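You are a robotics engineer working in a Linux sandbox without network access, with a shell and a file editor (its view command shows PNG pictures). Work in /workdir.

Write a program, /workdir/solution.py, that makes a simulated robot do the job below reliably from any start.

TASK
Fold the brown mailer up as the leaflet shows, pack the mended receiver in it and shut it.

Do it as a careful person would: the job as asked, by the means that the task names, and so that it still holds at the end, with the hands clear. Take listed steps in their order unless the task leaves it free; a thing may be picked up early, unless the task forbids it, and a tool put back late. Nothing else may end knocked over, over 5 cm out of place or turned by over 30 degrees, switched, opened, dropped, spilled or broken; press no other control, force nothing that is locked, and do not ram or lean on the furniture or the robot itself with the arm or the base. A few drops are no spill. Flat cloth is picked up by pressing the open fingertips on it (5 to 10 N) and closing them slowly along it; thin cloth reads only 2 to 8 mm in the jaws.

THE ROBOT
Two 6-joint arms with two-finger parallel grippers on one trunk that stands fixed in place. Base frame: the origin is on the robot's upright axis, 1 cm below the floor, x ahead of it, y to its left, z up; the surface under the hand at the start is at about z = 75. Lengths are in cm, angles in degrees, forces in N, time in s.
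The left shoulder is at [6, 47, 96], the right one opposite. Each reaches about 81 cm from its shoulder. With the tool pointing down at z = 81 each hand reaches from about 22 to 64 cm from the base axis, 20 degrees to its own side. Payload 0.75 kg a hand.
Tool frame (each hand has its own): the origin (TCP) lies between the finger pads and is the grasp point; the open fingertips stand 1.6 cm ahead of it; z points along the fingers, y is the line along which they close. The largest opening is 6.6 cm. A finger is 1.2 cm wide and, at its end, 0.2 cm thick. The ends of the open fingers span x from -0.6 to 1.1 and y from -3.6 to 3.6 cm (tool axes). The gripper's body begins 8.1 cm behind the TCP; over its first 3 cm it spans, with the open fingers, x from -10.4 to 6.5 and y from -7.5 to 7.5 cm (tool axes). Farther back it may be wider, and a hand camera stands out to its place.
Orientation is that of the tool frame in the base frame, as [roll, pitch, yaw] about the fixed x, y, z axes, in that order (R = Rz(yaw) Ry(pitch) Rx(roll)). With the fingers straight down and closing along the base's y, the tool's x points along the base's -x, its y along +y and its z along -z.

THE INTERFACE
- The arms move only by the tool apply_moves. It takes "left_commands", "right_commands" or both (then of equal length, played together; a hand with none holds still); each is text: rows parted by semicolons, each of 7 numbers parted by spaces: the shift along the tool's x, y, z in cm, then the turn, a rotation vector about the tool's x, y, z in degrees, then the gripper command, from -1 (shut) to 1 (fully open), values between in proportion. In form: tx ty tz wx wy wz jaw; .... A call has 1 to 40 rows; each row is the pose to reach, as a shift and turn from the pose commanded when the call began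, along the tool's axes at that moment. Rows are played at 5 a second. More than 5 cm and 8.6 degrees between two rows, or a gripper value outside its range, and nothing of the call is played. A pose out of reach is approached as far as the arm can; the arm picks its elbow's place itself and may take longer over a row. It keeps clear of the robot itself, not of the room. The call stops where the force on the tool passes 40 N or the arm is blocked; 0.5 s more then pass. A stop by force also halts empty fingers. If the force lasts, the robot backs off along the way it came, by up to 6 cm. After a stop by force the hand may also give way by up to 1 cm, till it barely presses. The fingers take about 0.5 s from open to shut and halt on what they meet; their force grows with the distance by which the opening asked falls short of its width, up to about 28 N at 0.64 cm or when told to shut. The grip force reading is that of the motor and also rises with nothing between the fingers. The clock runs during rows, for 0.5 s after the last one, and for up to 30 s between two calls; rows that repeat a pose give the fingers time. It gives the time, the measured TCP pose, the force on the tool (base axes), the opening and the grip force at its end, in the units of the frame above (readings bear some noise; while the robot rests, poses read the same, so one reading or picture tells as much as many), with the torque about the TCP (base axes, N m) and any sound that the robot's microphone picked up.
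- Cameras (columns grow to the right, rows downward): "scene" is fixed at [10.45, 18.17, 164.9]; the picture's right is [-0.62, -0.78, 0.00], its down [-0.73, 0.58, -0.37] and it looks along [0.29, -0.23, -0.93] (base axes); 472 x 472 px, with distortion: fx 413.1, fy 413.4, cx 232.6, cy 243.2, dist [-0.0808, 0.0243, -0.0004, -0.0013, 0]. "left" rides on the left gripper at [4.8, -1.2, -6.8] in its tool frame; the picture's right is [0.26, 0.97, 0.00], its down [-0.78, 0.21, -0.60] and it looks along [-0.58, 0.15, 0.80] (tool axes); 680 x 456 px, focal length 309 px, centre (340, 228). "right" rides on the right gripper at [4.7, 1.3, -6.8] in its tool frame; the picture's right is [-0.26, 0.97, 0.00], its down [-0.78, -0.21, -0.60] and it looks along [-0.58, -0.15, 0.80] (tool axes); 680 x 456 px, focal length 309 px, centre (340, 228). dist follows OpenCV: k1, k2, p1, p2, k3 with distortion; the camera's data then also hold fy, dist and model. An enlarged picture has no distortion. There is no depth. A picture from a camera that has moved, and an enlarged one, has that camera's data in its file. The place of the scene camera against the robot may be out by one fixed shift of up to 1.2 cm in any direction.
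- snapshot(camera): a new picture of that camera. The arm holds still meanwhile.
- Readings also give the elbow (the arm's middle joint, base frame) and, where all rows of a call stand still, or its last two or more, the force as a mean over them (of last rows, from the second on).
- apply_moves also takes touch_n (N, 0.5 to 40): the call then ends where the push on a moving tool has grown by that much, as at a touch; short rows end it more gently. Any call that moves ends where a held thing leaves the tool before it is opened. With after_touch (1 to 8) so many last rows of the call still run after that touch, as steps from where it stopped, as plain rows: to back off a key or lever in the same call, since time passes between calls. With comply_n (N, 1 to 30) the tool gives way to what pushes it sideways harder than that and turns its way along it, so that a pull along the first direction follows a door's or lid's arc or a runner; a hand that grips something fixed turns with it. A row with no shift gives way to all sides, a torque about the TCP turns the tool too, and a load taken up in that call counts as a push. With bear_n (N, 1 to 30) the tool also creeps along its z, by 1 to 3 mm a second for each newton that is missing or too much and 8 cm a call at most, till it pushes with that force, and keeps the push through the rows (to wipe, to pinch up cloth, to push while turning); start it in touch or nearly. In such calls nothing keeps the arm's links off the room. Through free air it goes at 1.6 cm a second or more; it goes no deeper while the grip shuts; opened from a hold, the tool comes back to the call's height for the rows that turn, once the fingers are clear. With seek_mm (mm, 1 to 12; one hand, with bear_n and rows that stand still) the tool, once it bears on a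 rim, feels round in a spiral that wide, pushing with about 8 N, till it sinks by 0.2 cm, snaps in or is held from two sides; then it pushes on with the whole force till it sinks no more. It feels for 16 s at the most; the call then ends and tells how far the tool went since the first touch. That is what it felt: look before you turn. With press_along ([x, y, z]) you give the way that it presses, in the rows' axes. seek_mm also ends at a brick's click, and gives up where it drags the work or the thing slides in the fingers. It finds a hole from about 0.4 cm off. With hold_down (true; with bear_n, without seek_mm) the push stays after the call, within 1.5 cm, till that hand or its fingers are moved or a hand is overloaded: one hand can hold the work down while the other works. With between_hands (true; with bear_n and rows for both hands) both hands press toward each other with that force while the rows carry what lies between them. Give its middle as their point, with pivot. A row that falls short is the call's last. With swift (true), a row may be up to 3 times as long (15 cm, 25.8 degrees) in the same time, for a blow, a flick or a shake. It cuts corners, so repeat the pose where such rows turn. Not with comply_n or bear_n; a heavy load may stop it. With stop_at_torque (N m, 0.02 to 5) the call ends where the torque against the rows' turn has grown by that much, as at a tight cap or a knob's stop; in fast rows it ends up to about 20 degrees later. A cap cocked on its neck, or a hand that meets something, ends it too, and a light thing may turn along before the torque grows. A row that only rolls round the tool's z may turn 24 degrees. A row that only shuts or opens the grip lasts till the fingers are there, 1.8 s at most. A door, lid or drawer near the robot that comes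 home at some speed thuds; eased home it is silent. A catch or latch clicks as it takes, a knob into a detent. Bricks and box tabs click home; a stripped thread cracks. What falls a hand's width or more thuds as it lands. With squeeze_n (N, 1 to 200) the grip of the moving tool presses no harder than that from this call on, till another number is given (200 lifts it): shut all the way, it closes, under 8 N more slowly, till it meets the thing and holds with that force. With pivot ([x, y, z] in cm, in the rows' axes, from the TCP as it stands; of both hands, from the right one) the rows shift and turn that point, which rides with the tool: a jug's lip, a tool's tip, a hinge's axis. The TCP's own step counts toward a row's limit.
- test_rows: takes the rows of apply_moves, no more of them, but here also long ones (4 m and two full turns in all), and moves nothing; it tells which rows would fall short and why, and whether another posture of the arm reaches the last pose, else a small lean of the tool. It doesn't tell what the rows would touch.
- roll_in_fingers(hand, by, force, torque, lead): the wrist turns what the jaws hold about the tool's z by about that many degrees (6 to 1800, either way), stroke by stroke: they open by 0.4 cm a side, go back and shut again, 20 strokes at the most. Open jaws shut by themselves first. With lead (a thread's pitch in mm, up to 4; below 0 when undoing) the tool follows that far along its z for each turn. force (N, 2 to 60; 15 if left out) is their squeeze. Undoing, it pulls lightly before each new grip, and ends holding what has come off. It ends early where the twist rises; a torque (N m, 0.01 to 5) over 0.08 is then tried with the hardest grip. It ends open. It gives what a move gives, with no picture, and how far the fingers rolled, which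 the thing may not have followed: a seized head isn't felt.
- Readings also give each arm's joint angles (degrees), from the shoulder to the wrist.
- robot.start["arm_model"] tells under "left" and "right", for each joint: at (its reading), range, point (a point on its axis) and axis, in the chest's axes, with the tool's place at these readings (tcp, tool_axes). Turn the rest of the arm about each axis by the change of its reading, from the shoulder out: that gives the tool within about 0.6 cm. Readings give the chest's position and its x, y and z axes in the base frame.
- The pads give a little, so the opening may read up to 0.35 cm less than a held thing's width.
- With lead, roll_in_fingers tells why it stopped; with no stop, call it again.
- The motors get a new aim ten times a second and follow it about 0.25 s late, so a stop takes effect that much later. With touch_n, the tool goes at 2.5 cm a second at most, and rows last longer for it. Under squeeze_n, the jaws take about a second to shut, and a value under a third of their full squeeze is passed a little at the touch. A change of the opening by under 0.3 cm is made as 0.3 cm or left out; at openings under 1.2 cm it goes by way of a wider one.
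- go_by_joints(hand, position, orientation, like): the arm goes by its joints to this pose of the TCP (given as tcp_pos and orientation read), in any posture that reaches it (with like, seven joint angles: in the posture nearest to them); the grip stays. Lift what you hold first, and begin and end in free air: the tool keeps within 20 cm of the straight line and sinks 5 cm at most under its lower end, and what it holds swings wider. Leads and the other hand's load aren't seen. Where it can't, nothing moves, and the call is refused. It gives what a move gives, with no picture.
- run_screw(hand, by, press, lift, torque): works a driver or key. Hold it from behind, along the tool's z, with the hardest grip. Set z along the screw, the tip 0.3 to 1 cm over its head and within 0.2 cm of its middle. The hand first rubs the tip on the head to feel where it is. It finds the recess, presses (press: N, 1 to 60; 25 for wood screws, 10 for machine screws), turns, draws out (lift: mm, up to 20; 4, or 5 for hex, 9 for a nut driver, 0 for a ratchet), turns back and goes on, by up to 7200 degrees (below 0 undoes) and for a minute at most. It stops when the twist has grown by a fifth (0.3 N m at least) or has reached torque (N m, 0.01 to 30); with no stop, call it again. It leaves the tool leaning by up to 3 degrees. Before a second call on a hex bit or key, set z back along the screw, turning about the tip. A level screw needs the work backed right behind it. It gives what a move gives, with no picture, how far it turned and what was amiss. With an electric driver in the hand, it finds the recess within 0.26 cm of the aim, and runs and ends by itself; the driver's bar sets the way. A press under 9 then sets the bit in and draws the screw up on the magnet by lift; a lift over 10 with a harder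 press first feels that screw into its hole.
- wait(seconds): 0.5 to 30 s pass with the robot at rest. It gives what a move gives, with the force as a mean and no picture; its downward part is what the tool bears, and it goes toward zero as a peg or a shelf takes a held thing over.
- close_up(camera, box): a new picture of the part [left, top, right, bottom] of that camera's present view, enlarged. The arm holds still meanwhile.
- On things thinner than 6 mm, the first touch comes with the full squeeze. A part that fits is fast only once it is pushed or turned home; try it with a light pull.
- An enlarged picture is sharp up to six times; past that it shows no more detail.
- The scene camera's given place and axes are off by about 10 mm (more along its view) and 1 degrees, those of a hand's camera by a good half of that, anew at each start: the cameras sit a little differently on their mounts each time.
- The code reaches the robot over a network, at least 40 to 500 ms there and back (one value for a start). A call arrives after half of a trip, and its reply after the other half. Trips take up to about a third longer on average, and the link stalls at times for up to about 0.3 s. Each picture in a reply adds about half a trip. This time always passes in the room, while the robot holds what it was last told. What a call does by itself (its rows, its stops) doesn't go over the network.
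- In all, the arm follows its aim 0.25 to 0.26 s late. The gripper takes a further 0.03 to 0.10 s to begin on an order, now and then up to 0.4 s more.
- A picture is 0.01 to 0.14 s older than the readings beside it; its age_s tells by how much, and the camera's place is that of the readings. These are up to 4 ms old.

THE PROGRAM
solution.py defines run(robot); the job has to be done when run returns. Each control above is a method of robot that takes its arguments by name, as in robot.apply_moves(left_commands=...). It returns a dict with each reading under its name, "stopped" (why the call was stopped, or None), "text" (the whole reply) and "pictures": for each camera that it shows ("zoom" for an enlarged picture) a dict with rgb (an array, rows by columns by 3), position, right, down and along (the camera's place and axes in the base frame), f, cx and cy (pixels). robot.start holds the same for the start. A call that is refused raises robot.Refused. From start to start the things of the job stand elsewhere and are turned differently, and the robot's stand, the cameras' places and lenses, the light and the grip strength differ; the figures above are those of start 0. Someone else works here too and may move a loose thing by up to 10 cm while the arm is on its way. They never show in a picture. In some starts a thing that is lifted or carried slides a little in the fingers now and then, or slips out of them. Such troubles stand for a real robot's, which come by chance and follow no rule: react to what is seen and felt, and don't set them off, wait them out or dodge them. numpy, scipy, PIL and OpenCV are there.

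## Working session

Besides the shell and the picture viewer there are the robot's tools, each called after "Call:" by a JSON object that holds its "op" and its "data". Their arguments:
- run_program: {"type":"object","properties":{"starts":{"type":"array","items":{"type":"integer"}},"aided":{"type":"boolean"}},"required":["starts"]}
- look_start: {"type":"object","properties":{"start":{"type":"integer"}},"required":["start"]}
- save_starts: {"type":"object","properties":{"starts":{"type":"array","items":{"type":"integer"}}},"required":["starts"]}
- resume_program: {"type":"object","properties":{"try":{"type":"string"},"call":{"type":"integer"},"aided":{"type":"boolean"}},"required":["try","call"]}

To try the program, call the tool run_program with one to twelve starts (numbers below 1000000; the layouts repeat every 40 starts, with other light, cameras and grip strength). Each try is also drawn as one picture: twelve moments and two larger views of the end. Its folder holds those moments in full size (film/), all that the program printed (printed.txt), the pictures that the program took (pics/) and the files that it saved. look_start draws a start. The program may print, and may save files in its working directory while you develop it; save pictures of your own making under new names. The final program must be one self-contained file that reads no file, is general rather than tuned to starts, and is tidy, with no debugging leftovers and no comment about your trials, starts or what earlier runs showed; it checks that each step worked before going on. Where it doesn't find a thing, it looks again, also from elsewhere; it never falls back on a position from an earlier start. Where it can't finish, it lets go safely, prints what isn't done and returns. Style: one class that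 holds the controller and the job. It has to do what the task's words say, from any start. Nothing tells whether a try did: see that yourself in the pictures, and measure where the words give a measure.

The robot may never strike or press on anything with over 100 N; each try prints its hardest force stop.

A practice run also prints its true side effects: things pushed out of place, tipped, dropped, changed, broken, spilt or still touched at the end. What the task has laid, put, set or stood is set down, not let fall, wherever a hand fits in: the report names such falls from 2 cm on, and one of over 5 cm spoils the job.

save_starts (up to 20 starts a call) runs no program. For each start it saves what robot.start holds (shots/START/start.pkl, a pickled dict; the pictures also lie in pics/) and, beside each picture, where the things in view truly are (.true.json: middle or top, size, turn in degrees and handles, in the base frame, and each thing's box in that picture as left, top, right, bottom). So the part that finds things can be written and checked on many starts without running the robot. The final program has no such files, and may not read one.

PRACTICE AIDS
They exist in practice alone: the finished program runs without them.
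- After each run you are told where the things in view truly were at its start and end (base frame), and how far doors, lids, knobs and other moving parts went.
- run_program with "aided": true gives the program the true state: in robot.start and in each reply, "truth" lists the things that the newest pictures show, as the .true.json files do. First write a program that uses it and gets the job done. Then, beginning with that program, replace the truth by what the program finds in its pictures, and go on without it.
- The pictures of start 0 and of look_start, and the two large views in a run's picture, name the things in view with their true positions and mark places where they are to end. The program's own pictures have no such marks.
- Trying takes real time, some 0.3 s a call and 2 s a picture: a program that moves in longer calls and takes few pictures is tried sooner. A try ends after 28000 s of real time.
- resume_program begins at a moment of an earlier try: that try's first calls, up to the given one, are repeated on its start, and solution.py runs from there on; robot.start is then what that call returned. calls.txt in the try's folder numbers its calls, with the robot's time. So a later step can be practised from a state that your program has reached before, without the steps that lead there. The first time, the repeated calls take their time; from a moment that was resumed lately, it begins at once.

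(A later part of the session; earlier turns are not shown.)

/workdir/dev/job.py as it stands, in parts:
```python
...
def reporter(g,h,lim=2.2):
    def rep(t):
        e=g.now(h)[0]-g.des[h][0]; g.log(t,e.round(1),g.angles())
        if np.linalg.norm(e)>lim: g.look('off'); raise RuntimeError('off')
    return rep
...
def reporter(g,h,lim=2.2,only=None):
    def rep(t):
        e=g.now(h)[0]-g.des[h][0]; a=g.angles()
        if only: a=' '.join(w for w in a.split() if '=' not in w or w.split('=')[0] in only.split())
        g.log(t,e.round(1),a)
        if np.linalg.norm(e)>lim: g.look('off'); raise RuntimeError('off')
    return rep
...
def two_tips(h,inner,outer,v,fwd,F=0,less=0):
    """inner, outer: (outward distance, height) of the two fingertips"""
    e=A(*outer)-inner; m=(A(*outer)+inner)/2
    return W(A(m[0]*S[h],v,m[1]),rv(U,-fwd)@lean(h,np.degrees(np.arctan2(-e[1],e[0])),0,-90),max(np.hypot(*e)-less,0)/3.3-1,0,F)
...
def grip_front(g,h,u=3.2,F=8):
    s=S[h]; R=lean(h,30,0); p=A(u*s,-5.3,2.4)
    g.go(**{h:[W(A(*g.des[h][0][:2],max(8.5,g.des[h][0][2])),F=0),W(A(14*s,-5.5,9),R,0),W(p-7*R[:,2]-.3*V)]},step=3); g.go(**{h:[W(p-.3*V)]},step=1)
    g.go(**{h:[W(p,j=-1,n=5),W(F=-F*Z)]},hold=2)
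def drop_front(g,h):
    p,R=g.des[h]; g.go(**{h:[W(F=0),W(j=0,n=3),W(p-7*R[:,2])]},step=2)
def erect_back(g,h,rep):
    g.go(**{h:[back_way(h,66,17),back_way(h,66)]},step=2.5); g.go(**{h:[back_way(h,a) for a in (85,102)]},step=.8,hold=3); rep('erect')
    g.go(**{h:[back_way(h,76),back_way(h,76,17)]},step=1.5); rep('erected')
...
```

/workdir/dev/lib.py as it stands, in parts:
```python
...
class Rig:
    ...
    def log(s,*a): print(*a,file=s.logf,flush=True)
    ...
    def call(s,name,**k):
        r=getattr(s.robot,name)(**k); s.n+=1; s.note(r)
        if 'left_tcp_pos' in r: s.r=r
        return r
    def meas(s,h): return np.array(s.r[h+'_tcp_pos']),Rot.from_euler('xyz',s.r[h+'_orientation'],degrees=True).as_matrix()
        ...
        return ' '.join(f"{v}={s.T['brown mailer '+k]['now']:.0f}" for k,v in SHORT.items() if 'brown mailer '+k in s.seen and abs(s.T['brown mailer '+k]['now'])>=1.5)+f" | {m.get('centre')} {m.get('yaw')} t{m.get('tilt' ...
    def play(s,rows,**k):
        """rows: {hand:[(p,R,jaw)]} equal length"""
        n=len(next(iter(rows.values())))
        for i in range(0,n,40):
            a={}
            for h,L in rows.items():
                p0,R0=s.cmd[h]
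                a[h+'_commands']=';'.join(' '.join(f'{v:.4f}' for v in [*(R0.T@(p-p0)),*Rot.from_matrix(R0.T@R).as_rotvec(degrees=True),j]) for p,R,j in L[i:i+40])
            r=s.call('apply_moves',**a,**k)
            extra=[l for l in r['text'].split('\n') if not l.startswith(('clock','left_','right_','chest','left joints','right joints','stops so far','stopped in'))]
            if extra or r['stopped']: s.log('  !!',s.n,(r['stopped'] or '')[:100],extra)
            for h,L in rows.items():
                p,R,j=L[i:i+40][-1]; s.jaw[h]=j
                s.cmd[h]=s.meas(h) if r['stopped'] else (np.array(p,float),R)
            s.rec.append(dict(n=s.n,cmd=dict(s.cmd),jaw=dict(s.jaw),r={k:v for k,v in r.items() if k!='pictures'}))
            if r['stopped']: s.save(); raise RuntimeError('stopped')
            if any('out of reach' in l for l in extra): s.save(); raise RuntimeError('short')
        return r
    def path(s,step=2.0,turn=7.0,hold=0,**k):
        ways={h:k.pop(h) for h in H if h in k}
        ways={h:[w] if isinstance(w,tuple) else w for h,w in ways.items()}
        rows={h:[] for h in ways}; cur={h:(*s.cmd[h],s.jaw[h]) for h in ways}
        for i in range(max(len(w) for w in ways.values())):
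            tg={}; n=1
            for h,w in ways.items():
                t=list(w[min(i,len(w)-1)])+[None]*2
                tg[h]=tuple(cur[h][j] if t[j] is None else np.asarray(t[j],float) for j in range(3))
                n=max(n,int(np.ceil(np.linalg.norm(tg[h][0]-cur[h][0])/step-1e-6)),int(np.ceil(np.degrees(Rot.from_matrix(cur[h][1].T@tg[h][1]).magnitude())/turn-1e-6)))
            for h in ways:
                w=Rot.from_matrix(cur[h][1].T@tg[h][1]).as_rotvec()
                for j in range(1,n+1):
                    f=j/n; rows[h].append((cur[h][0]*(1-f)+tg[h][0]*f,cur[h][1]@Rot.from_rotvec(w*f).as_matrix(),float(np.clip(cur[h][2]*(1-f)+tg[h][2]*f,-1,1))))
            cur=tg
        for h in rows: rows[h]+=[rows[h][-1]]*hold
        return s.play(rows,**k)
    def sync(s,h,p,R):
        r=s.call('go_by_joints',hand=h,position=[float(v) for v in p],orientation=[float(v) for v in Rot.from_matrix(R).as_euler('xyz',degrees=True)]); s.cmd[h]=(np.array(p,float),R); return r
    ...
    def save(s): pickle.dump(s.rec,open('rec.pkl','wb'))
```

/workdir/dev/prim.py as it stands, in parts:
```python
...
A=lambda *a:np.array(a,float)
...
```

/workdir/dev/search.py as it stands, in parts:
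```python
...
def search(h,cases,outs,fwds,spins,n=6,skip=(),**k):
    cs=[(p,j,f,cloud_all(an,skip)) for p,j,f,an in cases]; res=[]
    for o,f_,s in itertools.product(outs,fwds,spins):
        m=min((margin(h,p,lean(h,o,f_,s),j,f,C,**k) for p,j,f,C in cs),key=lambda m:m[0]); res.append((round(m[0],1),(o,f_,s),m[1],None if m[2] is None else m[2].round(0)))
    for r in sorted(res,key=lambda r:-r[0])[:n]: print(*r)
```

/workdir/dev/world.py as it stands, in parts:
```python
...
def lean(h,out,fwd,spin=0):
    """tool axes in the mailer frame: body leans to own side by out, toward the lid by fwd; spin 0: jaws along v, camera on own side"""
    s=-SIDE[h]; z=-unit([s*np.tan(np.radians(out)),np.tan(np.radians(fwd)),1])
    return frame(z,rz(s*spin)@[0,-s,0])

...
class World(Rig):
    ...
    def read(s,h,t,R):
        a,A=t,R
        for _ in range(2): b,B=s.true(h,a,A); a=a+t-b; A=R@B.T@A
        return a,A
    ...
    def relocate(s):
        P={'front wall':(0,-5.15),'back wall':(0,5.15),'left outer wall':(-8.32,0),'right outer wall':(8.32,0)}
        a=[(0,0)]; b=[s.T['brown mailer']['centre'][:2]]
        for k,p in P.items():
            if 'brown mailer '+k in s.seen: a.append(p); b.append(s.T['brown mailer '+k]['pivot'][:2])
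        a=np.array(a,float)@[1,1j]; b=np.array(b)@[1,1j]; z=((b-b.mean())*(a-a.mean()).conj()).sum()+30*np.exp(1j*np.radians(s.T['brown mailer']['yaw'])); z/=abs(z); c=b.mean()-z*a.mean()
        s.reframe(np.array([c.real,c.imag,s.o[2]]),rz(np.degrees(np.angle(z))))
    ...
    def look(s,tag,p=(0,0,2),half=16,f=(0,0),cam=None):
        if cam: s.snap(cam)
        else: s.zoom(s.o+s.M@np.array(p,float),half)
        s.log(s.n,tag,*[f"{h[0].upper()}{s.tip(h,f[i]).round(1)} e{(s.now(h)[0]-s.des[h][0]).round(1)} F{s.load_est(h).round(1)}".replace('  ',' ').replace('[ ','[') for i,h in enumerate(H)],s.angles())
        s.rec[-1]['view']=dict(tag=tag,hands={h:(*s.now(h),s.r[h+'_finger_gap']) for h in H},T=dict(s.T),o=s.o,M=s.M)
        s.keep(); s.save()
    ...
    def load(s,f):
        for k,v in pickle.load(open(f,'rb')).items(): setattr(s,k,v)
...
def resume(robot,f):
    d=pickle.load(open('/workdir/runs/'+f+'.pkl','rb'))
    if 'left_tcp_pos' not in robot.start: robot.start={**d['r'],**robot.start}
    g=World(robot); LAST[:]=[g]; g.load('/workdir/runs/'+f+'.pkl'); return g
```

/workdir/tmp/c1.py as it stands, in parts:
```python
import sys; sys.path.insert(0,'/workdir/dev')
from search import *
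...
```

```bash
cd /workdir; python3 - <<'E'
import pickle,numpy as np
for run in ('073','074'):
    R=pickle.load(open(f'runs/{run}_start21/rec.pkl','rb'))
    print(R[-1]['r']['text'][:900]); print(R[-2]['r']['right_tcp_pos'],R[-2]['r']['right_contact_force'],R[-2]['cmd']['right'][0],R[-2]['r']['left_tcp_pos'],R[-2]['cmd']['left'][0])
E
```

```text
clock: 327.1
left_tcp_pos: [36.65, 8.9, 77.99]
left_orientation: [-178.4, 20.2, 179.1]
left_contact_force: [-0.7, 0.5, -1.0]
left_mean force: [1.85, -2.8, 8.5]
left_torque: [-0.12, 0.04, 0.0]
left_finger_gap: 0.83
left_grip_force: 22.8
left_joint angles: [57.6, 35.4, 0.0, 97.1, -26.4, 37.7, 76.0]
left_elbow: [17.92, 28.2, 116.98]
right_tcp_pos: [33.92, -2.78, 78.03]
right_orientation: [179.5, 30.4, -90.2]
right_contact_force: [-2.5, -2.1, 1.6]
right_mean force: [1.18, 3.06, 13.26]
right_torque: [0.3, -0.15, -0.15]
right_finger_gap: 0.2
right_grip_force: 23.1
right_joint angles: [50.5, 37.1, 0.0, 97.5, 43.6, 28.3, -75.3]
right_elbow: [20.5, -29.41, 116.3]
left joints allow a turn about the tool's z of: [250.0, -100.0]
right joints allow a turn about the tool's z of: [250.0, -100.0]
chest position: [0.01, -0.0, 96.01]
chest axes: [[1.0, 0.0, 0.0], [0.0, 1.0, 0.0], [0.0, 0.0, 1.0]]
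stopped 
[33.93, -2.78, 78.03] [2.1, 2.1, 15.1] [33.53091577 -3.35250109 77.05241022] [36.82, 8.75, 78.4] [37.08276867  8.46918527 78.85121211]
clock: 298.4
left_tcp_pos: [36.78, 8.48, 78.69]
left_orientation: [-172.4, 20.5, -180.0]
left_contact_force: [1.7, -3.5, 1.3]
left_torque: [0.18, 0.15, 0.11]
left_finger_gap: 1.93
left_grip_force: 1.3
left_joint angles: [56.4, 33.0, 0.0, 100.5, -24.8, 30.9, 74.6]
left_elbow: [17.81, 29.19, 117.89]
right_tcp_pos: [34.54, -2.75, 77.88]
right_orientation: [179.9, 30.4, -90.2]
right_contact_force: [-1.7, -2.1, 0.4]
right_torque: [0.18, -0.13, -0.07]
right_finger_gap: 0.22
right_grip_force: 15.5
right_joint angles: [50.1, 37.7, 0.0, 96.6, 43.1, 28.3, -75.1]
right_elbow: [20.8, -29.29, 116.1]
left joints allow a turn about the tool's z of: [250.0, -100.0]
right joints allow a turn about the tool's z of: [250.0, -100.0]
chest position: [0.0, -0.0, 96.01]
chest axes: [[1.0, 0.0, 0.0001], [0.0, 1.0, 0.0], [-0.0001, 0.0, 1.0]]
stopped in row 3 (left hand): the held thing left the tool; the command
[34.54, -2.76, 77.87] [3.3, 0.4, 12.3] [33.49410121 -2.84753772 77.03788884] [36.8, 8.33, 78.88] [36.99927845  8.22535134 79.08422159]
```

```bash
cd /workdir; python3 - <<'E'
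import pickle,numpy as np,glob
for run in ('073','074'):
    R=pickle.load(open(f'runs/{run}_start21/rec.pkl','rb'))
    print(R[-1]['r']['text'][780:]); print(R[-1]['r'].keys())
E
grep -h '!!' runs/*/log.txt | cut -c1-260 | sed 's/[0-9.]\+/N/g' | sort | uniq -c | sort -rn | head -20
```

```text
.0, -100.0]
chest position: [0.01, -0.0, 96.01]
chest axes: [[1.0, 0.0, 0.0], [0.0, 1.0, 0.0], [0.0, 0.0, 1.0]]
stopped in row 4 (left hand): the held thing left the tool; the commanded pose is now the measured one
dict_keys(['stopped', 'text', 'clock', 'left_tcp_pos', 'left_orientation', 'left_contact_force', 'left_mean force', 'left_torque', 'left_finger_gap', 'left_grip_force', 'left_joint angles', 'left_elbow', 'right_tcp_pos', 'right_orientation', 'right_contact_force', 'right_mean force', 'right_torque', 'right_finger_gap', 'right_grip_force', 'right_joint angles', 'right_elbow', "left joints allow a turn about the tool's z of", "right joints allow a turn about the tool's z of", 'chest position', 'chest axes', 'stopped in row 4 (left hand)', 'truth'])
, 0.0001], [0.0, 1.0, 0.0], [-0.0001, 0.0, 1.0]]
stopped in row 3 (left hand): the held thing left the tool; the commanded pose is now the measured one
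dict_keys(['stopped', 'text', 'clock', 'left_tcp_pos', 'left_orientation', 'left_contact_force', 'left_torque', 'left_finger_gap', 'left_grip_force', 'left_joint angles', 'left_elbow', 'right_tcp_pos', 'right_orientation', 'right_contact_force', 'right_torque', 'right_finger_gap', 'right_grip_force', 'right_joint angles', 'right_elbow', "left joints allow a turn about the tool's z of", "right joints allow a turn about the tool's z of", 'chest position', 'chest axes', 'stopped in row 3 (left hand)', 'truth'])
     11   !! N None ["right hand out of reach, approached as far as the arm can: row N (row N: the arm would meet the robot's body; short by N cm and N degrees)"]
      9   !! N None ['stops so far: N, the hardest at N N']
      3   !! N stopped in row N (left hand): the force on the tool passed its limit at N N (the readings are from  []
      3   !! N  ['left hand out of reach, approached as far as the arm can: row N (row N: joint N at its end (N is at the shoulder); short by N cm and N degrees)']
      2   !! N stopped in row N (left hand): the held thing left the tool; the commanded pose is now the measured o []
      2   !! N None ['the right wrist leant on something, up to N N']
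      1   !! N stopped in row N (right hand): the force on the tool passed its limit at N N (the readings are from after the stop); the commanded pose is now the measured one ['stops so far: N, the hardest at N N', 'stopped in row N (right hand): the force on the t
      1   !! N stopped in row N (right hand): the arm was blocked (hand on something outside); the commanded pose is now the measured one ['stops so far: N', 'stopped in row N (right hand): the arm was blocked (hand on something outside); the commanded pose is now 
      1   !! N stopped in row N (left hand): the force on the tool passed its limit at N N (the readings are from after the stop); the commanded pose is now the measured one ['stops so far: N, the hardest at N N', 'stopped in row N (left hand): the force on the too
      1   !! N None ['right hand out of reach, approached as far as the arm can: row N (row N: joint N at its end (N is at the shoulder); short by N cm and N degrees)']
      1   !! N None ["right hand out of reach, approached as far as the arm can: row N (row N: the arm would meet the robot's body; short by N cm and N degrees)", 'stops so far: N, the hardest at N N']
      1   !! N None ["right hand out of reach, approached as far as the arm can: row N (row N: the arm can't take that pose from this posture; short by N cm and N degrees)"]
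      1   !! N None ["left hand out of reach, approached as far as the arm can: row N (row N: the arm can't take that pose from this posture; short by N cm and N degrees)"]
      1   !! N  ["left hand out of reach, approached as far as the arm can: row N (row N: the arm would meet the robot's body; short by N cm and N degrees)"]
```

```bash
cd /workdir; python3 - <<'E'
s=open('dev/lib.py').read()
a=s.index("    def play(s,rows"); b=s.index("    def path(s")
s=s[:a]+'''    def play(s,rows,**k):
        """rows: {hand:[(p,R,jaw)]} equal length"""
        import re
        n=len(next(iter(rows.values()))); i=0
        while i<n:
            a={}
            for h,L in rows.items():
                p0,R0=s.cmd[h]
                a[h+'_commands']=';'.join(' '.join(f'{v:.4f}' for v in [*(R0.T@(p-p0)),*Rot.from_matrix(R0.T@R).as_rotvec(degrees=True),j]) for p,R,j in L[i:i+40])
            r=s.call('apply_moves',**a,**k)
            extra=[l for l in r['text'].split('\\n') if not l.startswith(('clock','left_','right_','chest','left joints','right joints','stops so far','stopped in'))]
            if extra or r['stopped']: s.log('  !!',s.n,(r['stopped'] or '')[:70],extra)
            slip='left the tool' in (r['stopped'] or '')
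            i=i+int(re.search(r'row (\\d+)',r['stopped'])[1]) if slip else min(n,i+40)
            for h,L in rows.items():
                p,R,j=L[i-1]; s.jaw[h]=j; s.cmd[h]=(np.array(p,float),R)
            if slip:
                m={h:s.meas(h) for h in H}; s.call('wait',seconds=.5)
                for h in H:
                    s.log('   sag',h,s.meas(h)[0]-m[h][0],s.r['clock'],s.r[h+'_finger_gap'])
                    try: q=s.sync(h,*s.cmd[h]); s.log('   sync',s.meas(h)[0]-m[h][0],q['stopped'],s.r['clock'],s.r[h+'_finger_gap'],s.r[h+'_contact_force'])
                    except s.robot.Refused as e: s.log('   refused',e); s.cmd[h]=m[h]
                continue
            s.rec.append(dict(n=s.n,cmd=dict(s.cmd),jaw=dict(s.jaw),r={k:v for k,v in r.items() if k!='pictures'}))
            if r['stopped']: s.save(); raise RuntimeError('stopped')
            if any('out of reach' in l for l in extra): s.save(); raise RuntimeError('short')
        return r
'''+s[b:]
open('dev/lib.py','w').write(s)
E
cat > solution.py <<'E'
import sys; sys.path.insert(0,'/workdir/dev')
from job import *
@guarded
def run(robot):
    g=resume(robot,'074_start21/state119'); h='left'; o='right'; rep=reporter(g,h,only='FW BW lbe LO LT LI'); g.relocate()
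    R=lambda t:rep((t,g.r[h+'_finger_gap'],g.r[h+'_grip_force']))
    for b in (255,270):
        a=np.radians(b); inner=A(7.64,5.4)+3.1*A(np.cos(a),np.sin(a))+.15*A(np.sin(a),-np.cos(a))
        g.go(**{h:two_tips(h,inner,(8.45,2.3),-2,-20)},step=.4,turn=4); R(b)
    g.go(**{h:W(j=-1)},hold=4); R('pinch')
    for F in (6,12):
        g.go(left=W(F=-F*Z),hold=2); R(F)
    g.go(**{h:[W(F=0),W(j=-.2,n=3),W(g.des[h][0]-6*g.des[h][1][:,2]-1*U)]}); rep('off'); g.look('end')
E
```

```text
(no output)
```

Call:
{"op": "resume_program", "data": {"try": "074_start21", "call": 119, "aided": true}}

```text
start 21: the program ran to its end; ended at 316 s after 14 calls; force stops 0; side effects: post box front is still touched; picture: runs/075_start21/film.png
truly, at the start (base frame, cm): brown mailer middle [37.2, 6.4, 74.3], turned -95.0 degrees; mended receiver middle [53.9, -18.9, 75.3], turned -1.0 degrees; brown mailer inside top [37.6, 6.4, 74.4], turned -95.0 degrees; brown mailer left front ear middle [30.4, 17.2, 74.3], turned to -0.0 degrees (shut 90.0, open 0.0); brown mailer left outer wall middle [38.1, 17.4, 74.3], turned to -0.0 degrees (shut 90.0, open 0.0); brown mailer front wall middle [29.4, 7.1, 74.3], turned to 0.0 degrees (shut 90.0, open 0.0); brown mailer left wall top middle [38.4, 20.3, 74.3], turned to -0.0 degrees (shut 90.0, open 0.0); brown mailer left inner wall middle [38.6, 23.2, 74.3], turned to -0.0 degrees (shut 90.0, open 0.0); brown mailer left back ear middle [45.7, 15.9, 74.3], turned to 0.0 degrees (shut 90.0, open 0.0); brown mailer back wall middle [45.0, 5.7, 74.3], turned to -0.0 degrees (shut 90.0, open 0.0); brown mailer right front ear middle [28.7, -3.1, 74.3], turned to -0.0 degrees (shut 90.0, open 0.0); brown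 mailer right outer wall middle [36.3, -4.6, 74.3], turned to -0.0 degrees (shut 90.0, open 0.0); brown mailer right inner wall middle [35.8, -10.4, 74.3], turned to -0.0 degrees (shut 90.0, open 0.0); brown mailer right wall top middle [36.0, -7.5, 74.3], turned to -0.0 degrees (shut 90.0, open 0.0); brown mailer left lid wing middle [53.4, 14.2, 74.3], turned to 0.0 degrees (shut 90.0, open 0.0); brown mailer right back ear middle [44.0, -4.4, 74.3], turned to 0.0 degrees (shut 90.0, open 0.0)
truly, at the end (base frame, cm): brown mailer middle [39.5, 1.1, 74.3], turned -92.0 degrees; mended receiver middle [53.9, -18.9, 75.3], turned -1.0 degrees; brown mailer inside top [39.9, 1.1, 74.4], turned -92.0 degrees; brown mailer front wall middle [34.4, 1.3, 76.9], turned to 89.1 degrees (shut 90.0, open 0.0); brown mailer left inner wall middle [39.9, 10.3, 80.0], turned to 67.8 degrees (shut 90.0, open 0.0); brown mailer right front ear middle [34.0, -8.9, 76.8], turned to -1.1 degrees (shut 90.0, open 0.0); brown mailer left wall top middle [39.9, 12.7, 78.8], turned to 40.6 degrees (shut 90.0, open 0.0); brown mailer left front ear middle [36.9, 9.2, 76.8], turned to 89.4 degrees (shut 90.0, open 0.0); brown mailer left outer wall middle [39.9, 11.1, 76.4], turned to 51.8 degrees (shut 90.0, open 0.0); brown mailer right outer wall middle [39.2, -9.9, 74.3], turned to 0.7 degrees (shut 90.0, open 0.0); brown mailer left back ear middle [43.2, 9.1, 77.1], turned to 86.2 degrees (shut 90.0, open 0.0); brown mailer left lid wing middle [45.7, 9.8, 84.6], turned to 25.3 degrees (shut 90.0, open 0.0); brown mailer back wall middle [45.1, 0.9, 76.9], turned to 81.1 degrees (shut 90.0, open 0.0); brown mailer right wall top middle [39.1, -12.9, 74.3], turned to -0.3 degrees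 (shut 90.0, open 0.0); brown mailer right back ear middle [45.2, -9.3, 76.7], turned to -11.4 degrees (shut 90.0, open 0.0); brown mailer lid middle [46.2, 0.9, 84.5], turned to 1.7 degrees (shut 90.0, open 0.0)
truly, parts that move: brown mailer left front ear turns from 90 (shut) to 0 (open) degrees: -0 at the start, -1.1 to 166.1 on the way, 89.4 at the end; brown mailer left outer wall turns from 90 (shut) to 0 (open) degrees: -0 at the start, -0 to 90.8 on the way, 51.8 at the end; brown mailer front wall turns from 90 (shut) to 0 (open) degrees: 0 at the start, 0 to 92.7 on the way, 89.1 at the end; brown mailer left wall top turns from 90 (shut) to 0 (open) degrees: -0 at the start, -0 to 78.9 on the way, 40.6 at the end; brown mailer left inner wall turns from 90 (shut) to 0 (open) degrees: -0 at the start, -0 to 115.3 on the way, 67.8 at the end; brown mailer left back ear turns from 90 (shut) to 0 (open) degrees: 0 at the start, -11.4 to 158.2 on the way, 86.2 at the end; brown mailer back wall turns from 90 (shut) to 0 (open) degrees: -0 at the start, -0 to 93 on the way, 81.1 at the end; brown mailer right front ear turns from 90 (shut) to 0 (open) degrees: -0 at the start, -1.1 to -0 on the way, -1.1 at the end
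```

```bash
cd /workdir; N=1 ./show 1 600
```

```text
runs/075_start21
 !! 120 stopped in row 3 (left hand): the held thing left the tool; the comman []
 sag left [0. 0.02 0. ] 299.5 1.58
 sync [0.16 -0.02 -0.15] None 300.9 1.69 [-4.9, 7.2, 4.5]
 sag right [0.03 -0.02 0. ] 300.9 0.22
 sync [0.09 -0.04 -0.02] None 301.7 0.22 [3.2, 0.7, 11.7]
(255, 1.69, 2.1) [0.1 -0.2 0.1] FW=89 BW=80 lbe=89 LO=89 LT=69 LI=98 | [39.7, 1.0, 74.3] -93.0 t0
 !! 124 stopped in row 3 (left hand): the held thing left the tool; the comman []
 sag left [0.01 -0.03 0.01] 304.7 0.99
 sync [-0.05 -0.03 -0.02] None 305.5 0.88 [-4.7, 6.4, 4.7]
 sag right [0.05 -0.03 0. ] 305.5 0.22
 sync [0.04 -0.04 -0.01] None 306.8 0.22 [1.1, -0.4, 12.9]
(270, 0.99, 1.5) [0.3 -0.2 0.1] FW=89 BW=81 lbe=90 LO=90 LT=64 LI=114 | [39.7, 1.0, 74.3] -93.0 t0
('pinch', 0.83, 19.1) [0.3 -0.2 0.1] FW=89 BW=81 lbe=90 LO=90 LT=65 LI=115 | [39.7, 1.0, 74.3] -93.0 t0
(6, 0.83, 19.2) [0.3 -0.2 0. ] FW=89 BW=81 lbe=90 LO=90 LT=65 LI=115 | [39.7, 1.0, 74.3] -93.0 t0
(12, 0.83, 19.2) [0.3 -0.2 0. ] FW=89 BW=81 lbe=90 LO=90 LT=65 LI=115 | [39.7, 1.0, 74.3] -93.0 t0
 clearance 131 0.3 left rail/dummy
off [-0. -0. -0.1] FW=89 BW=81 lbe=86 LO=52 LT=41 LI=68 | [39.5, 1.1, 74.3] -92.0 t0
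133 end L[-9. -4.1 7.8] e[-0. -0. -0.1] F[-1.9 -1.7 4. ] R[3.3 -5.3 2.2] e[0.5 0.4 -0.2] F[-0.6 -0.6 -1.6] FW=89 BW=81 lfe=89 lbe=86 rbe=-11 LO=52 LT=41 LI=68 LID=2 lw=25 | [39.5, 1.1, 74.3] -92.0 t0
```

```bash
cd /workdir; python3 - <<'E'
s=open('dev/lib.py').read()
a=s.index("                m={h:s.meas(h) for h in H}; s.call('wait'"); b=s.index("                continue")
s=s[:a]+"                for h in H: s.sync(h,*s.cmd[h])\n"+s[b:]
s=s.replace("if extra or r['stopped']: s.log(","if extra or r['stopped'] and 'left the tool' not in r['stopped']: s.log(")
open('dev/lib.py','w').write(s)
E
cat > solution.py <<'E'
import sys; sys.path.insert(0,'/workdir/dev')
from job import *
@guarded
def run(robot):
    g=resume(robot,'075_start21/state133'); h='left'; o='right'; rep=reporter(g,h,only='FW BW lbe LO LT LI'); g.relocate()
    R=lambda t:rep((t,g.r[h+'_finger_gap'],g.r[h+'_grip_force']))
    g.go(left=W(A(-16,0,13))); drop_front(g,o); grip_front(g,o); erect_back(g,h,rep); g.look('e'); g.relocate()
    g.go(left=[W(A(-18,0,12)),two_tips(h,(11.5,10.5),(15.5,5.7),-1.5,0),two_tips(h,(8.2,7.3),(12.2,2.5),-1.5,0)],step=2); R('at')
    g.go(left=[two_tips(h,(6,7),(10,2.4),-1.5,0),two_tips(h,(4.5,6),(8.45,2.3),-1.5,0)],step=.6); R('up')
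    for b in (195,225,255,270):
        a=np.radians(b); inner=A(7.64,5.4)+3.1*A(np.cos(a),np.sin(a))+.15*A(np.sin(a),-np.cos(a))
        g.go(**{h:two_tips(h,inner,(8.45,2.3),-1.5,np.interp(b,[190,240],[0,-15]))},step=.4,turn=4); R(b)
    g.go(**{h:W(j=-1)},hold=4); R('pinch'); g.look('p')
    g.go(**{h:[W(F=0),W(j=-.2,n=3),W(g.des[h][0]-6*g.des[h][1][:,2]-1*U)]}); rep('off'); g.go(left=W(A(-20,0,12))); g.look('end')
E
```

```text
(no output)
```

Call:
{"op": "resume_program", "data": {"try": "075_start21", "call": 133, "aided": true}}

```text
start 21: the program ran to its end; ended at 367 s after 21 calls; force stops 0; side effects: post box front is still touched; picture: runs/076_start21/film.png
truly, at the start (base frame, cm): brown mailer middle [37.2, 6.4, 74.3], turned -95.0 degrees; mended receiver middle [53.9, -18.9, 75.3], turned -1.0 degrees; brown mailer inside top [37.6, 6.4, 74.4], turned -95.0 degrees; brown mailer left front ear middle [30.4, 17.2, 74.3], turned to -0.0 degrees (shut 90.0, open 0.0); brown mailer left outer wall middle [38.1, 17.4, 74.3], turned to -0.0 degrees (shut 90.0, open 0.0); brown mailer front wall middle [29.4, 7.1, 74.3], turned to 0.0 degrees (shut 90.0, open 0.0); brown mailer left wall top middle [38.4, 20.3, 74.3], turned to -0.0 degrees (shut 90.0, open 0.0); brown mailer left inner wall middle [38.6, 23.2, 74.3], turned to -0.0 degrees (shut 90.0, open 0.0); brown mailer left back ear middle [45.7, 15.9, 74.3], turned to 0.0 degrees (shut 90.0, open 0.0); brown mailer back wall middle [45.0, 5.7, 74.3], turned to -0.0 degrees (shut 90.0, open 0.0); brown mailer right front ear middle [28.7, -3.1, 74.3], turned to -0.0 degrees (shut 90.0, open 0.0); brown mailer right outer wall middle [36.3, -4.6, 74.3],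 turned to -0.0 degrees (shut 90.0, open 0.0); brown mailer right inner wall middle [35.8, -10.4, 74.3], turned to -0.0 degrees (shut 90.0, open 0.0); brown mailer right wall top middle [36.0, -7.5, 74.3], turned to -0.0 degrees (shut 90.0, open 0.0); brown mailer left lid wing middle [53.4, 14.2, 74.3], turned to 0.0 degrees (shut 90.0, open 0.0); brown mailer right back ear middle [44.0, -4.4, 74.3], turned to 0.0 degrees (shut 90.0, open 0.0)
truly, at the end (base frame, cm): brown mailer middle [39.2, 1.5, 74.3], turned -91.0 degrees; mended receiver middle [53.9, -18.9, 75.3], turned -1.0 degrees; brown mailer inside top [39.6, 1.5, 74.4], turned -91.0 degrees; brown mailer front wall middle [34.0, 1.6, 76.9], turned to 89.4 degrees (shut 90.0, open 0.0); brown mailer right front ear middle [33.8, -8.6, 76.8], turned to -1.1 degrees (shut 90.0, open 0.0); brown mailer right outer wall middle [39.0, -9.5, 74.3], turned to 0.9 degrees (shut 90.0, open 0.0); brown mailer back wall middle [44.6, 1.4, 76.9], turned to 84.7 degrees (shut 90.0, open 0.0); brown mailer right wall top middle [38.9, -12.5, 74.4], turned to -0.3 degrees (shut 90.0, open 0.0); brown mailer left wall top middle [39.4, 13.1, 78.8], turned to 40.6 degrees (shut 90.0, open 0.0); brown mailer left front ear middle [36.4, 9.6, 76.8], turned to 89.2 degrees (shut 90.0, open 0.0); brown mailer right back ear middle [44.8, -8.8, 76.7], turned to -11.4 degrees (shut 90.0, open 0.0); brown mailer left lid wing middle [44.7, 10.4, 84.6], turned to 18.4 degrees (shut 90.0, open 0.0); brown mailer left inner wall middle [39.4, 10.7, 80.0], turned to 67.9 degrees (shut 90.0, open 0.0); brown mailer lid middle [45.2, 1.4, 84.5], turned to 1.5 degrees (shut 90.0, open 0.0); brown mailer right lid wing middle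 [45.0, -7.7, 84.6], turned to 0.1 degrees (shut 90.0, open 0.0); brown mailer right inner wall middle [38.9, -15.4, 74.4], turned to 0.3 degrees (shut 90.0, open 0.0)
truly, parts that move: brown mailer left front ear turns from 90 (shut) to 0 (open) degrees: -0 at the start, -0 to 97.5 on the way, 89.2 at the end; brown mailer left outer wall turns from 90 (shut) to 0 (open) degrees: -0 at the start, -0 to 90.3 on the way, 51.8 at the end; brown mailer front wall turns from 90 (shut) to 0 (open) degrees: 0 at the start, 0 to 92.7 on the way, 89.4 at the end; brown mailer left wall top turns from 90 (shut) to 0 (open) degrees: -0 at the start, -0 to 70.6 on the way, 40.6 at the end; brown mailer left inner wall turns from 90 (shut) to 0 (open) degrees: -0 at the start, -0 to 115.3 on the way, 67.9 at the end; brown mailer left back ear turns from 90 (shut) to 0 (open) degrees: 0 at the start, 0 to 89.7 on the way, 88 at the end; brown mailer back wall turns from 90 (shut) to 0 (open) degrees: -0 at the start, -0 to 90 on the way, 84.7 at the end; brown mailer right front ear turns from 90 (shut) to 0 (open) degrees: -0 at the start, -1.1 to -0 on the way, -1.1 at the end
```

```bash
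cd /workdir; N=2 ./show 2 600
```

```text
runs/076_start21
erect [-0.3 0.5 0.5] FW=93 BW=90 lbe=86 LO=50 LT=40 LI=69 | [39.2, 1.5, 74.6] -91.0 t3
erected [-0. -0.2 0.1] FW=89 BW=88 lbe=86 LT=40 LI=68 | [39.2, 1.5, 74.3] -91.0 t0
143 e L[-17. 7.6 9.2] e[-0. -0.2 0.1] F[0.4 0.8 -0.2] R[3.2 -5.5 2.4] e[-0. -0.2 0. ] F[-0.2 0.4 -11.2] FW=89 BW=88 lfe=89 lbe=86 rbe=-11 LT=40 LI=68 LID=2 lw=18 | [39.2, 1.5, 74.3] -91.0 t0
('at', 6.3, 0.1) [0.1 -0.1 -0.1] FW=90 BW=88 lbe=86 LO=50 LT=40 LI=68 | [39.2, 1.5, 74.3] -91.0 t0
('up', 5.35, 0.3) [-0.5 0.3 -0.2] FW=90 BW=87 lbe=88 LO=79 LT=40 LI=68 | [39.2, 1.5, 74.3] -91.0 t0
(195, 4.38, 0.9) [-0.3 0.3 -0.1] FW=90 BW=87 lbe=89 LO=85 LT=44 LI=73 | [39.2, 1.5, 74.3] -91.0 t0
(225, 3.16, 0.6) [-0.1 0.3 -0. ] FW=90 BW=87 lbe=89 LO=86 LT=55 LI=87 | [39.2, 1.5, 74.3] -91.0 t0
(255, 1.86, 0.3) [-0.1 0.4 0.1] FW=90 BW=87 lbe=89 LO=89 LT=63 LI=104 | [39.2, 1.5, 74.3] -91.0 t0
(270, 1.16, 3.4) [0.1 0.5 0.2] FW=90 BW=86 lbe=90 LO=90 LT=65 LI=115 | [39.3, 1.4, 74.3] -92.0 t0
('pinch', 0.92, 23.1) [0.2 0.5 0.3] FW=90 BW=86 lbe=90 LO=90 LT=65 LI=114 | [39.3, 1.4, 74.3] -92.0 t0
151 p L[-7.8 -1. 2.6] e[0.2 0.5 0.3] F[-1.9 -2.5 9.2] R[3.5 -5.2 2.4] e[-0. -0.1 0. ] F[-0.8 0.6 -11.8] FW=90 BW=86 lfe=90 lbe=90 rbe=-11 LO=90 LT=65 LI=114 LID=2 lw=18 | [39.3, 1.4, 74.3] -92.0 t0
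off [-0. 0. -0.1] FW=89 BW=85 lbe=88 LO=52 LT=41 LI=68 | [39.2, 1.5, 74.3] -91.0 t0
154 end L[-20.1 -0.1 11.9] e[-0.1 -0.1 -0.1] F[-0.6 -1. 6.5] R[3.5 -5.3 2.4] e[0. -0.3 0. ] F[-0.4 0.5 -9.4] FW=89 BW=85 lfe=89 rbe=-11 LT=41 LI=68 LID=2 lw=18 | [39.2, 1.5, 74.3] -91.0 t0
```

```bash
cd /workdir; cat > solution.py <<'E'
import sys; sys.path.insert(0,'/workdir/dev')
from job import *
@guarded
def run(robot):
    g=resume(robot,'076_start21/state151'); h='left'; o='right'; rep=reporter(g,h,only='FW BW lbe LO LT LI'); g.relocate()
    R=lambda t:rep((t,g.r[h+'_finger_gap'],g.r[h+'_grip_force'],g.r[h+'_contact_force']))
    p,Q=g.des[h]
    for sq in (4,7,12):
        g.go(left=W(j=-.45)); g.go(left=W(p+.6*Z)); R('reset')
        g.go(left=W(j=-1),hold=4,squeeze_n=sq); R(sq)
        g.go(left=W(p-.2*Z,F=-sq*Z),step=.3); R('d1')
        g.go(left=W(p-1*Z,F=-1.5*sq*Z),step=.3); R('d2')
        g.go(left=W(F=0))
    g.go(**{h:[W(F=0),W(j=-.2,n=3),W(g.des[h][0]-7*g.des[h][1][:,2]-1*U)]}); rep('off'); g.go(left=W(A(-20,0,12))); g.look('end')
E
```

```text
(no output)
```

Call:
{"op": "resume_program", "data": {"try": "076_start21", "call": 151, "aided": true}}

```text
start 21: the program ran to its end; ended at 395 s after 22 calls; force stops 0; side effects: post box front is still touched; picture: runs/077_start21/film.png
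truly, at the start (base frame, cm): brown mailer middle [37.2, 6.4, 74.3], turned -95.0 degrees; mended receiver middle [53.9, -18.9, 75.3], turned -1.0 degrees; brown mailer inside top [37.6, 6.4, 74.4], turned -95.0 degrees; brown mailer left front ear middle [30.4, 17.2, 74.3], turned to -0.0 degrees (shut 90.0, open 0.0); brown mailer left outer wall middle [38.1, 17.4, 74.3], turned to -0.0 degrees (shut 90.0, open 0.0); brown mailer front wall middle [29.4, 7.1, 74.3], turned to 0.0 degrees (shut 90.0, open 0.0); brown mailer left wall top middle [38.4, 20.3, 74.3], turned to -0.0 degrees (shut 90.0, open 0.0); brown mailer left inner wall middle [38.6, 23.2, 74.3], turned to -0.0 degrees (shut 90.0, open 0.0); brown mailer left back ear middle [45.7, 15.9, 74.3], turned to 0.0 degrees (shut 90.0, open 0.0); brown mailer back wall middle [45.0, 5.7, 74.3], turned to -0.0 degrees (shut 90.0, open 0.0); brown mailer right front ear middle [28.7, -3.1, 74.3], turned to -0.0 degrees (shut 90.0, open 0.0); brown mailer right outer wall middle [36.3, -4.6, 74.3], turned to -0.0 degrees (shut 90.0, open 0.0); brown mailer right inner wall middle [35.8, -10.4, 74.3], turned to -0.0 degrees (shut 90.0, open 0.0); brown mailer right wall top middle [36.0, -7.5, 74.3], turned to -0.0 degrees (shut 90.0, open 0.0); brown mailer left lid wing middle [53.4, 14.2, 74.3], turned to 0.0 degrees (shut 90.0, open 0.0); brown mailer right back ear middle [44.0, -4.4, 74.3], turned to 0.0 degrees (shut 90.0, open 0.0)
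truly, at the end (base frame, cm): brown mailer middle [38.7, 1.2, 74.4], turned -91.0 degrees; mended receiver middle [53.9, -18.9, 75.3], turned -1.0 degrees; brown mailer inside top [39.1, 1.2, 74.5], turned -91.0 degrees; brown mailer front wall middle [33.6, 1.3, 77.0], turned to 90.5 degrees (shut 90.0, open 0.0); brown mailer right front ear middle [33.4, -8.9, 76.8], turned to -1.1 degrees (shut 90.0, open 0.0); brown mailer right outer wall middle [38.5, -9.8, 74.3], turned to 0.9 degrees (shut 90.0, open 0.0); brown mailer right wall top middle [38.5, -12.7, 74.3], turned to -0.3 degrees (shut 90.0, open 0.0); brown mailer back wall middle [44.2, 1.1, 77.0], turned to 83.7 degrees (shut 90.0, open 0.0); brown mailer right back ear middle [44.4, -9.1, 76.7], turned to -11.4 degrees (shut 90.0, open 0.0); brown mailer left lid wing middle [44.5, 10.0, 84.8], turned to 18.4 degrees (shut 90.0, open 0.0); brown mailer left front ear middle [36.0, 9.3, 76.9], turned to 89.5 degrees (shut 90.0, open 0.0); brown mailer left inner wall middle [38.9, 8.8, 77.3], turned to 105.3 degrees (shut 90.0, open 0.0); brown mailer right inner wall middle [38.4, -15.6, 74.3], turned to 0.3 degrees (shut 90.0, open 0.0); brown mailer left wall top middle [38.9, 9.2, 79.8], turned to 73.6 degrees (shut 90.0, open 0.0); brown mailer left outer wall middle [38.9, 9.6, 77.1], turned to 89.7 degrees (shut 90.0, open 0.0); brown mailer lid middle [44.9, 1.0, 84.6], turned to 0.7 degrees (shut 90.0, open 0.0)
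truly, parts that move: brown mailer left front ear turns from 90 (shut) to 0 (open) degrees: -0 at the start, -0 to 89.7 on the way, 89.5 at the end; brown mailer left outer wall turns from 90 (shut) to 0 (open) degrees: -0 at the start, -0 to 90.2 on the way, 89.7 at the end; brown mailer front wall turns from 90 (shut) to 0 (open) degrees: 0 at the start, 0 to 92.7 on the way, 90.5 at the end; brown mailer left wall top turns from 90 (shut) to 0 (open) degrees: -0 at the start, -0 to 77.5 on the way, 73.6 at the end; brown mailer left inner wall turns from 90 (shut) to 0 (open) degrees: -0 at the start, -0 to 114.7 on the way, 105.3 at the end; brown mailer left back ear turns from 90 (shut) to 0 (open) degrees: 0 at the start, 0 to 89.7 on the way, 89.4 at the end; brown mailer back wall turns from 90 (shut) to 0 (open) degrees: -0 at the start, -0 to 90 on the way, 83.7 at the end; brown mailer right front ear turns from 90 (shut) to 0 (open) degrees: -0 at the start, -1.1 to -0 on the way, -1.1 at the end
```

```bash
cd /workdir; N=1 ./show 2 600
```

```text
runs/077_start21
('reset', 1.96, 0.8, [2.2, -2.5, -8.0]) [-0.1 0.5 -0. ] FW=91 BW=86 lbe=90 LO=90 LT=64 LI=112 | [39.4, 1.3, 74.4] -93.0 t2
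(4, 0.98, 3.5, [0.3, -0.8, -0.1]) [0.3 0.2 0.4] FW=91 BW=86 lbe=90 LO=90 LT=65 LI=115 | [39.2, 1.3, 74.7] -92.0 t3
('d1', 1.04, 4.9, [1.2, -1.7, 8.9]) [0.3 0.1 0.4] FW=91 BW=87 lbe=90 LO=90 LT=68 LI=112 | [39.1, 1.3, 74.3] -92.0 t0
('d2', 1.04, 3.8, [2.8, -4.6, 11.4]) [0.3 0. 0.4] FW=91 BW=87 lbe=90 LO=90 LT=70 LI=110 | [39.0, 1.3, 74.3] -92.0 t0
('reset', 1.82, 1.4, [0.2, -0.5, -7.1]) [0.1 -0.1 -0. ] FW=91 BW=86 lbe=90 LO=90 LT=67 LI=110 | [39.0, 1.3, 74.7] -92.0 t3
(7, 0.92, 6.9, [0.1, -0.8, -0.7]) [0.4 -0.2 0.2] FW=91 BW=85 lbe=90 LO=90 LT=67 LI=113 | [39.0, 1.3, 74.8] -92.0 t3
('d1', 0.99, 8.8, [2.2, -4.1, 8.0]) [0.3 -0.3 -0.1] FW=91 BW=86 lbe=90 LO=90 LT=71 LI=109 | [38.8, 1.2, 74.3] -92.0 t0
('d2', 0.99, 8.4, [-2.5, 1.8, 18.4]) [0.4 -0.2 0.4] FW=91 BW=87 lbe=90 LO=90 LT=72 LI=108 | [38.8, 1.2, 74.3] -92.0 t0
('reset', 1.89, 0.6, [1.3, -1.1, -7.3]) [0.2 -0. -0.2] FW=91 BW=85 lbe=90 LO=90 LT=66 LI=110 | [39.0, 1.1, 74.6] -94.0 t2
(12, 0.92, 12.9, [0.1, -0.8, 0.1]) [0.5 -0.1 -0. ] FW=91 BW=85 lbe=90 LO=90 LT=67 LI=113 | [39.0, 1.1, 74.7] -93.0 t3
('d1', 0.92, 12.7, [0.9, -4.3, 16.4]) [0.5 -0.3 0.1] FW=91 BW=85 lbe=90 LO=90 LT=69 LI=111 | [38.8, 1.1, 74.3] -93.0 t0
('d2', 0.92, 12.6, [2.7, -5.6, 19.2]) [0.5 -0.5 -0.2] FW=91 BW=85 lbe=89 LO=90 LT=78 LI=103 | [38.8, 1.1, 74.3] -92.0 t0
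off [-0.2 -0.1 -0. ] FW=90 BW=84 lbe=89 LO=90 LT=74 LI=105 | [38.7, 1.2, 74.4] -91.0 t1
173 end L[-20. -0. 12.] e[0. -0. -0.] F[0.2 0.3 2.2] R[4.3 -5.7 1.2] e[0.8 -0.6 -1.2] F[1.3 -0.6 4.8] FW=90 BW=84 lfe=90 rbe=-11 LO=90 LT=74 LI=105 lw=18 | [38.7, 1.2, 74.4] -91.0 t1
```

```bash
cd /workdir; cat > solution.py <<'E'
import sys; sys.path.insert(0,'/workdir/dev')
from job import *
@guarded
def run(robot):
    g=resume(robot,'077_start21/state173'); h='left'; o='right'; rep=reporter(g,h,only='FW BW lbe LO LT LI'); g.relocate()
    R=lambda t:rep((t,g.r[h+'_contact_force']))
    drop_front(g,o); g.go(right=W(A(14,0,7),lean(o,35,0))); g.look('side',cam='right'); g.relocate()
    g.go(left=[W(A(-8,0,9),lean(h,10,-10),-.3),W(A(-8,0,6.2))],squeeze_n=200,step=2.5); g.go(left=W(A(-8,0,5.9)),step=.3); R('on')
    for F in (4,8,12,17,23):
        g.go(left=W(F=-F*Z),hold=2); R(F)
    g.go(left=[W(F=0),W(A(-9,0,9))]); R('off'); g.call('wait',seconds=10); g.look('end',cam='right')
E
```

```text
(no output)
```

Call:
{"op": "resume_program", "data": {"try": "077_start21", "call": 173, "aided": true}}

```text
start 21: the program ran to its end; ended at 429 s after 13 calls; force stops 0; side effects: none; picture: runs/078_start21/film.png
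truly, at the start (base frame, cm): brown mailer middle [37.2, 6.4, 74.3], turned -95.0 degrees; mended receiver middle [53.9, -18.9, 75.3], turned -1.0 degrees; brown mailer inside top [37.6, 6.4, 74.4], turned -95.0 degrees; brown mailer left front ear middle [30.4, 17.2, 74.3], turned to -0.0 degrees (shut 90.0, open 0.0); brown mailer left outer wall middle [38.1, 17.4, 74.3], turned to -0.0 degrees (shut 90.0, open 0.0); brown mailer front wall middle [29.4, 7.1, 74.3], turned to 0.0 degrees (shut 90.0, open 0.0); brown mailer left wall top middle [38.4, 20.3, 74.3], turned to -0.0 degrees (shut 90.0, open 0.0); brown mailer left inner wall middle [38.6, 23.2, 74.3], turned to -0.0 degrees (shut 90.0, open 0.0); brown mailer left back ear middle [45.7, 15.9, 74.3], turned to 0.0 degrees (shut 90.0, open 0.0); brown mailer back wall middle [45.0, 5.7, 74.3], turned to -0.0 degrees (shut 90.0, open 0.0); brown mailer right front ear middle [28.7, -3.1, 74.3], turned to -0.0 degrees (shut 90.0, open 0.0); brown mailer right outer wall middle [36.3, -4.6, 74.3], turned to -0.0 degrees (shut 90.0, open 0.0); brown mailer right inner wall middle [35.8, -10.4, 74.3], turned to -0.0 degrees (shut 90.0, open 0.0); brown mailer right wall top middle [36.0, -7.5, 74.3], turned to -0.0 degrees (shut 90.0, open 0.0); brown mailer left lid wing middle [53.4, 14.2, 74.3], turned to 0.0 degrees (shut 90.0, open 0.0); brown mailer right back ear middle [44.0, -4.4, 74.3], turned to 0.0 degrees (shut 90.0, open 0.0)
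truly, at the end (base frame, cm): brown mailer middle [39.4, 2.1, 74.3], turned -92.0 degrees; mended receiver middle [53.9, -18.9, 75.3], turned -1.0 degrees; brown mailer inside top [39.8, 2.0, 74.4], turned -92.0 degrees; brown mailer left lid wing middle [44.5, 10.9, 84.6], turned to 18.5 degrees (shut 90.0, open 0.0); brown mailer left wall top middle [39.6, 10.1, 79.6], turned to 86.8 degrees (shut 90.0, open 0.0); brown mailer left inner wall middle [39.6, 9.7, 77.0], turned to 92.4 degrees (shut 90.0, open 0.0); brown mailer left outer wall middle [39.7, 10.4, 76.9], turned to 89.4 degrees (shut 90.0, open 0.0); brown mailer right inner wall middle [38.9, -14.8, 74.3], turned to 0.3 degrees (shut 90.0, open 0.0); brown mailer right wall top middle [39.0, -11.9, 74.3], turned to -0.2 degrees (shut 90.0, open 0.0); brown mailer left front ear middle [36.7, 10.1, 76.8], turned to 89.4 degrees (shut 90.0, open 0.0); brown mailer left back ear middle [42.6, 10.0, 76.8], turned to 89.4 degrees (shut 90.0, open 0.0); brown mailer right front ear middle [33.9, -8.0, 76.8], turned to -1.1 degrees (shut 90.0, open 0.0); brown mailer right lid wing middle [44.5, -7.2, 84.6], turned to 0.1 degrees (shut 90.0, open 0.0); brown mailer right outer wall middle [39.1, -8.9, 74.3], turned to 0.0 degrees (shut 90.0, open 0.0); brown mailer right back ear middle [44.8, -8.3, 76.8], turned to -11.4 degrees (shut 90.0, open 0.0); brown mailer lid middle [44.8, 1.9, 84.6], turned to 0.6 degrees (shut 90.0, open 0.0)
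truly, parts that move: brown mailer left front ear turns from 90 (shut) to 0 (open) degrees: -0 at the start, -0 to 89.7 on the way, 89.4 at the end; brown mailer left outer wall turns from 90 (shut) to 0 (open) degrees: -0 at the start, -0 to 90.2 on the way, 89.4 at the end; brown mailer front wall turns from 90 (shut) to 0 (open) degrees: 0 at the start, 0 to 90.8 on the way, 83.4 at the end; brown mailer left wall top turns from 90 (shut) to 0 (open) degrees: -0 at the start, -0 to 86.8 on the way, 86.8 at the end; brown mailer left inner wall turns from 90 (shut) to 0 (open) degrees: -0 at the start, -0 to 114.7 on the way, 92.4 at the end; brown mailer left back ear turns from 90 (shut) to 0 (open) degrees: 0 at the start, 0 to 89.5 on the way, 89.4 at the end; brown mailer back wall turns from 90 (shut) to 0 (open) degrees: -0 at the start, -0 to 86.8 on the way, 83.5 at the end; brown mailer right front ear turns from 90 (shut) to 0 (open) degrees: -0 at the start, -1.1 to -0 on the way, -1.1 at the end
```

```bash
cd /workdir; N=2 ./show 2 680; python3 - <<'E'
import pickle,glob
for run in ('077','078'):
  for r in pickle.load(open(f'runs/{run}_start21/rec.pkl','rb')):
    t=r['r']['text']
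    if 'click' in t or 'sound' in t or 'heard' in t: print(run,r['n'],t[-200:])
E
```

```text
runs/078_start21
176 side L[-20.2 0.9 12. ] e[0. -0. -0.] F[0.2 0.3 2.2] R[14.1 -0.2 6.8] e[0.1 -0.2 -0.2] F[1.6 -1.6 -7.5] FW=87 lfe=89 lbe=89 rbe=-11 LO=90 LT=74 LI=105 lw=18 | [39.6, 1.8, 74.3] -92.0 t0
('on', [-0.6, 0.2, 5.6]) [-0.1 -0. -0.1] FW=84 lbe=90 LO=90 LT=74 LI=105 | [39.6, 1.8, 74.3] -92.0 t0
(4, [-1.5, 3.3, 8.4]) [-0.1 -0.1 -0.1] FW=83 lbe=89 LO=90 LT=78 LI=101 | [39.6, 1.8, 74.4] -92.0 t1
 !! 180 ['heard: click']
(8, [4.9, -3.7, 10.8]) [-0.1 -0.1 -0.2] lbe=89 LO=90 LT=81 LI=98 | [39.6, 1.8, 74.4] -92.0 t1
(12, [2.0, -1.0, 15.6]) [-0.2 -0.1 -0.2] lbe=89 LO=90 LT=82 LI=98 | [39.6, 1.8, 74.5] -92.0 t1
(17, [5.2, -3.8, 22.8]) [-0.5 -0.2 -0.2] lbe=89 LO=89 LT=86 LI=93 | [39.5, 1.8, 75.0] -92.0 t5
(23, [3.9, -3.4, 26.8]) [-0.6 -0.2 -0.2] lbe=89 LO=89 LT=87 LI=92 | [39.5, 1.8, 75.0] -92.0 t5
('off', [5.1, -6.4, -3.6]) [0.1 -0.2 -0.1] lbe=89 LO=89 LT=87 LI=92 | [39.4, 2.1, 74.3] -92.0 t0
186 end L[-8.9 -0.2 8.9] e[0.1 -0.2 -0.1] F[-1.5 -0.8 2.8] R[14.6 -0.8 6.8] e[0.1 -0.2 -0.2] F[2.1 -1.9 -7.8] lfe=89 lbe=89 rbe=-11 LO=89 LT=87 LI=92 lw=18 | [39.4, 2.1, 74.3] -92.0 t0
078 180 , 120.39]
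left joints allow a turn about the tool's z of: [130.0, -210.0]
chest position: [0.0, -0.01, 96.01]
chest axes: [[1.0, 0.0, 0.0001], [0.0, 1.0, 0.0001], [-0.0001, -0.0001, 1.0]]
heard: click
```

```bash
cd /workdir; cat > solution.py <<'E'
import sys; sys.path.insert(0,'/workdir/dev')
from job import *
@guarded
def run(robot):
    g=resume(robot,'076_start21/state151'); h='left'; o='right'; rep=reporter(g,h,only='FW BW lbe LO LT LI'); g.relocate()
    R=lambda t:rep((t,g.r[h+'_finger_gap'],g.r[h+'_grip_force'],g.r[h+'_contact_force']))
    drop_front(g,o); g.go(right=W(A(16,-3,9)))
    p,Q=g.des[h]; g.go(left=W(F=-7*Z))
    for a in (6,12,18,24):
        g.go(left=W(p-.25*a/18*Z,rv(V,a)@Q),turn=2); R(a)
    g.go(**{h:[W(F=0),W(j=.1,n=3),W(p+Z,Q),W(p-7*Q[:,2])]}); rep('off'); g.go(left=W(A(-20,0,12))); g.look('end')
E
```

```text
(no output)
```

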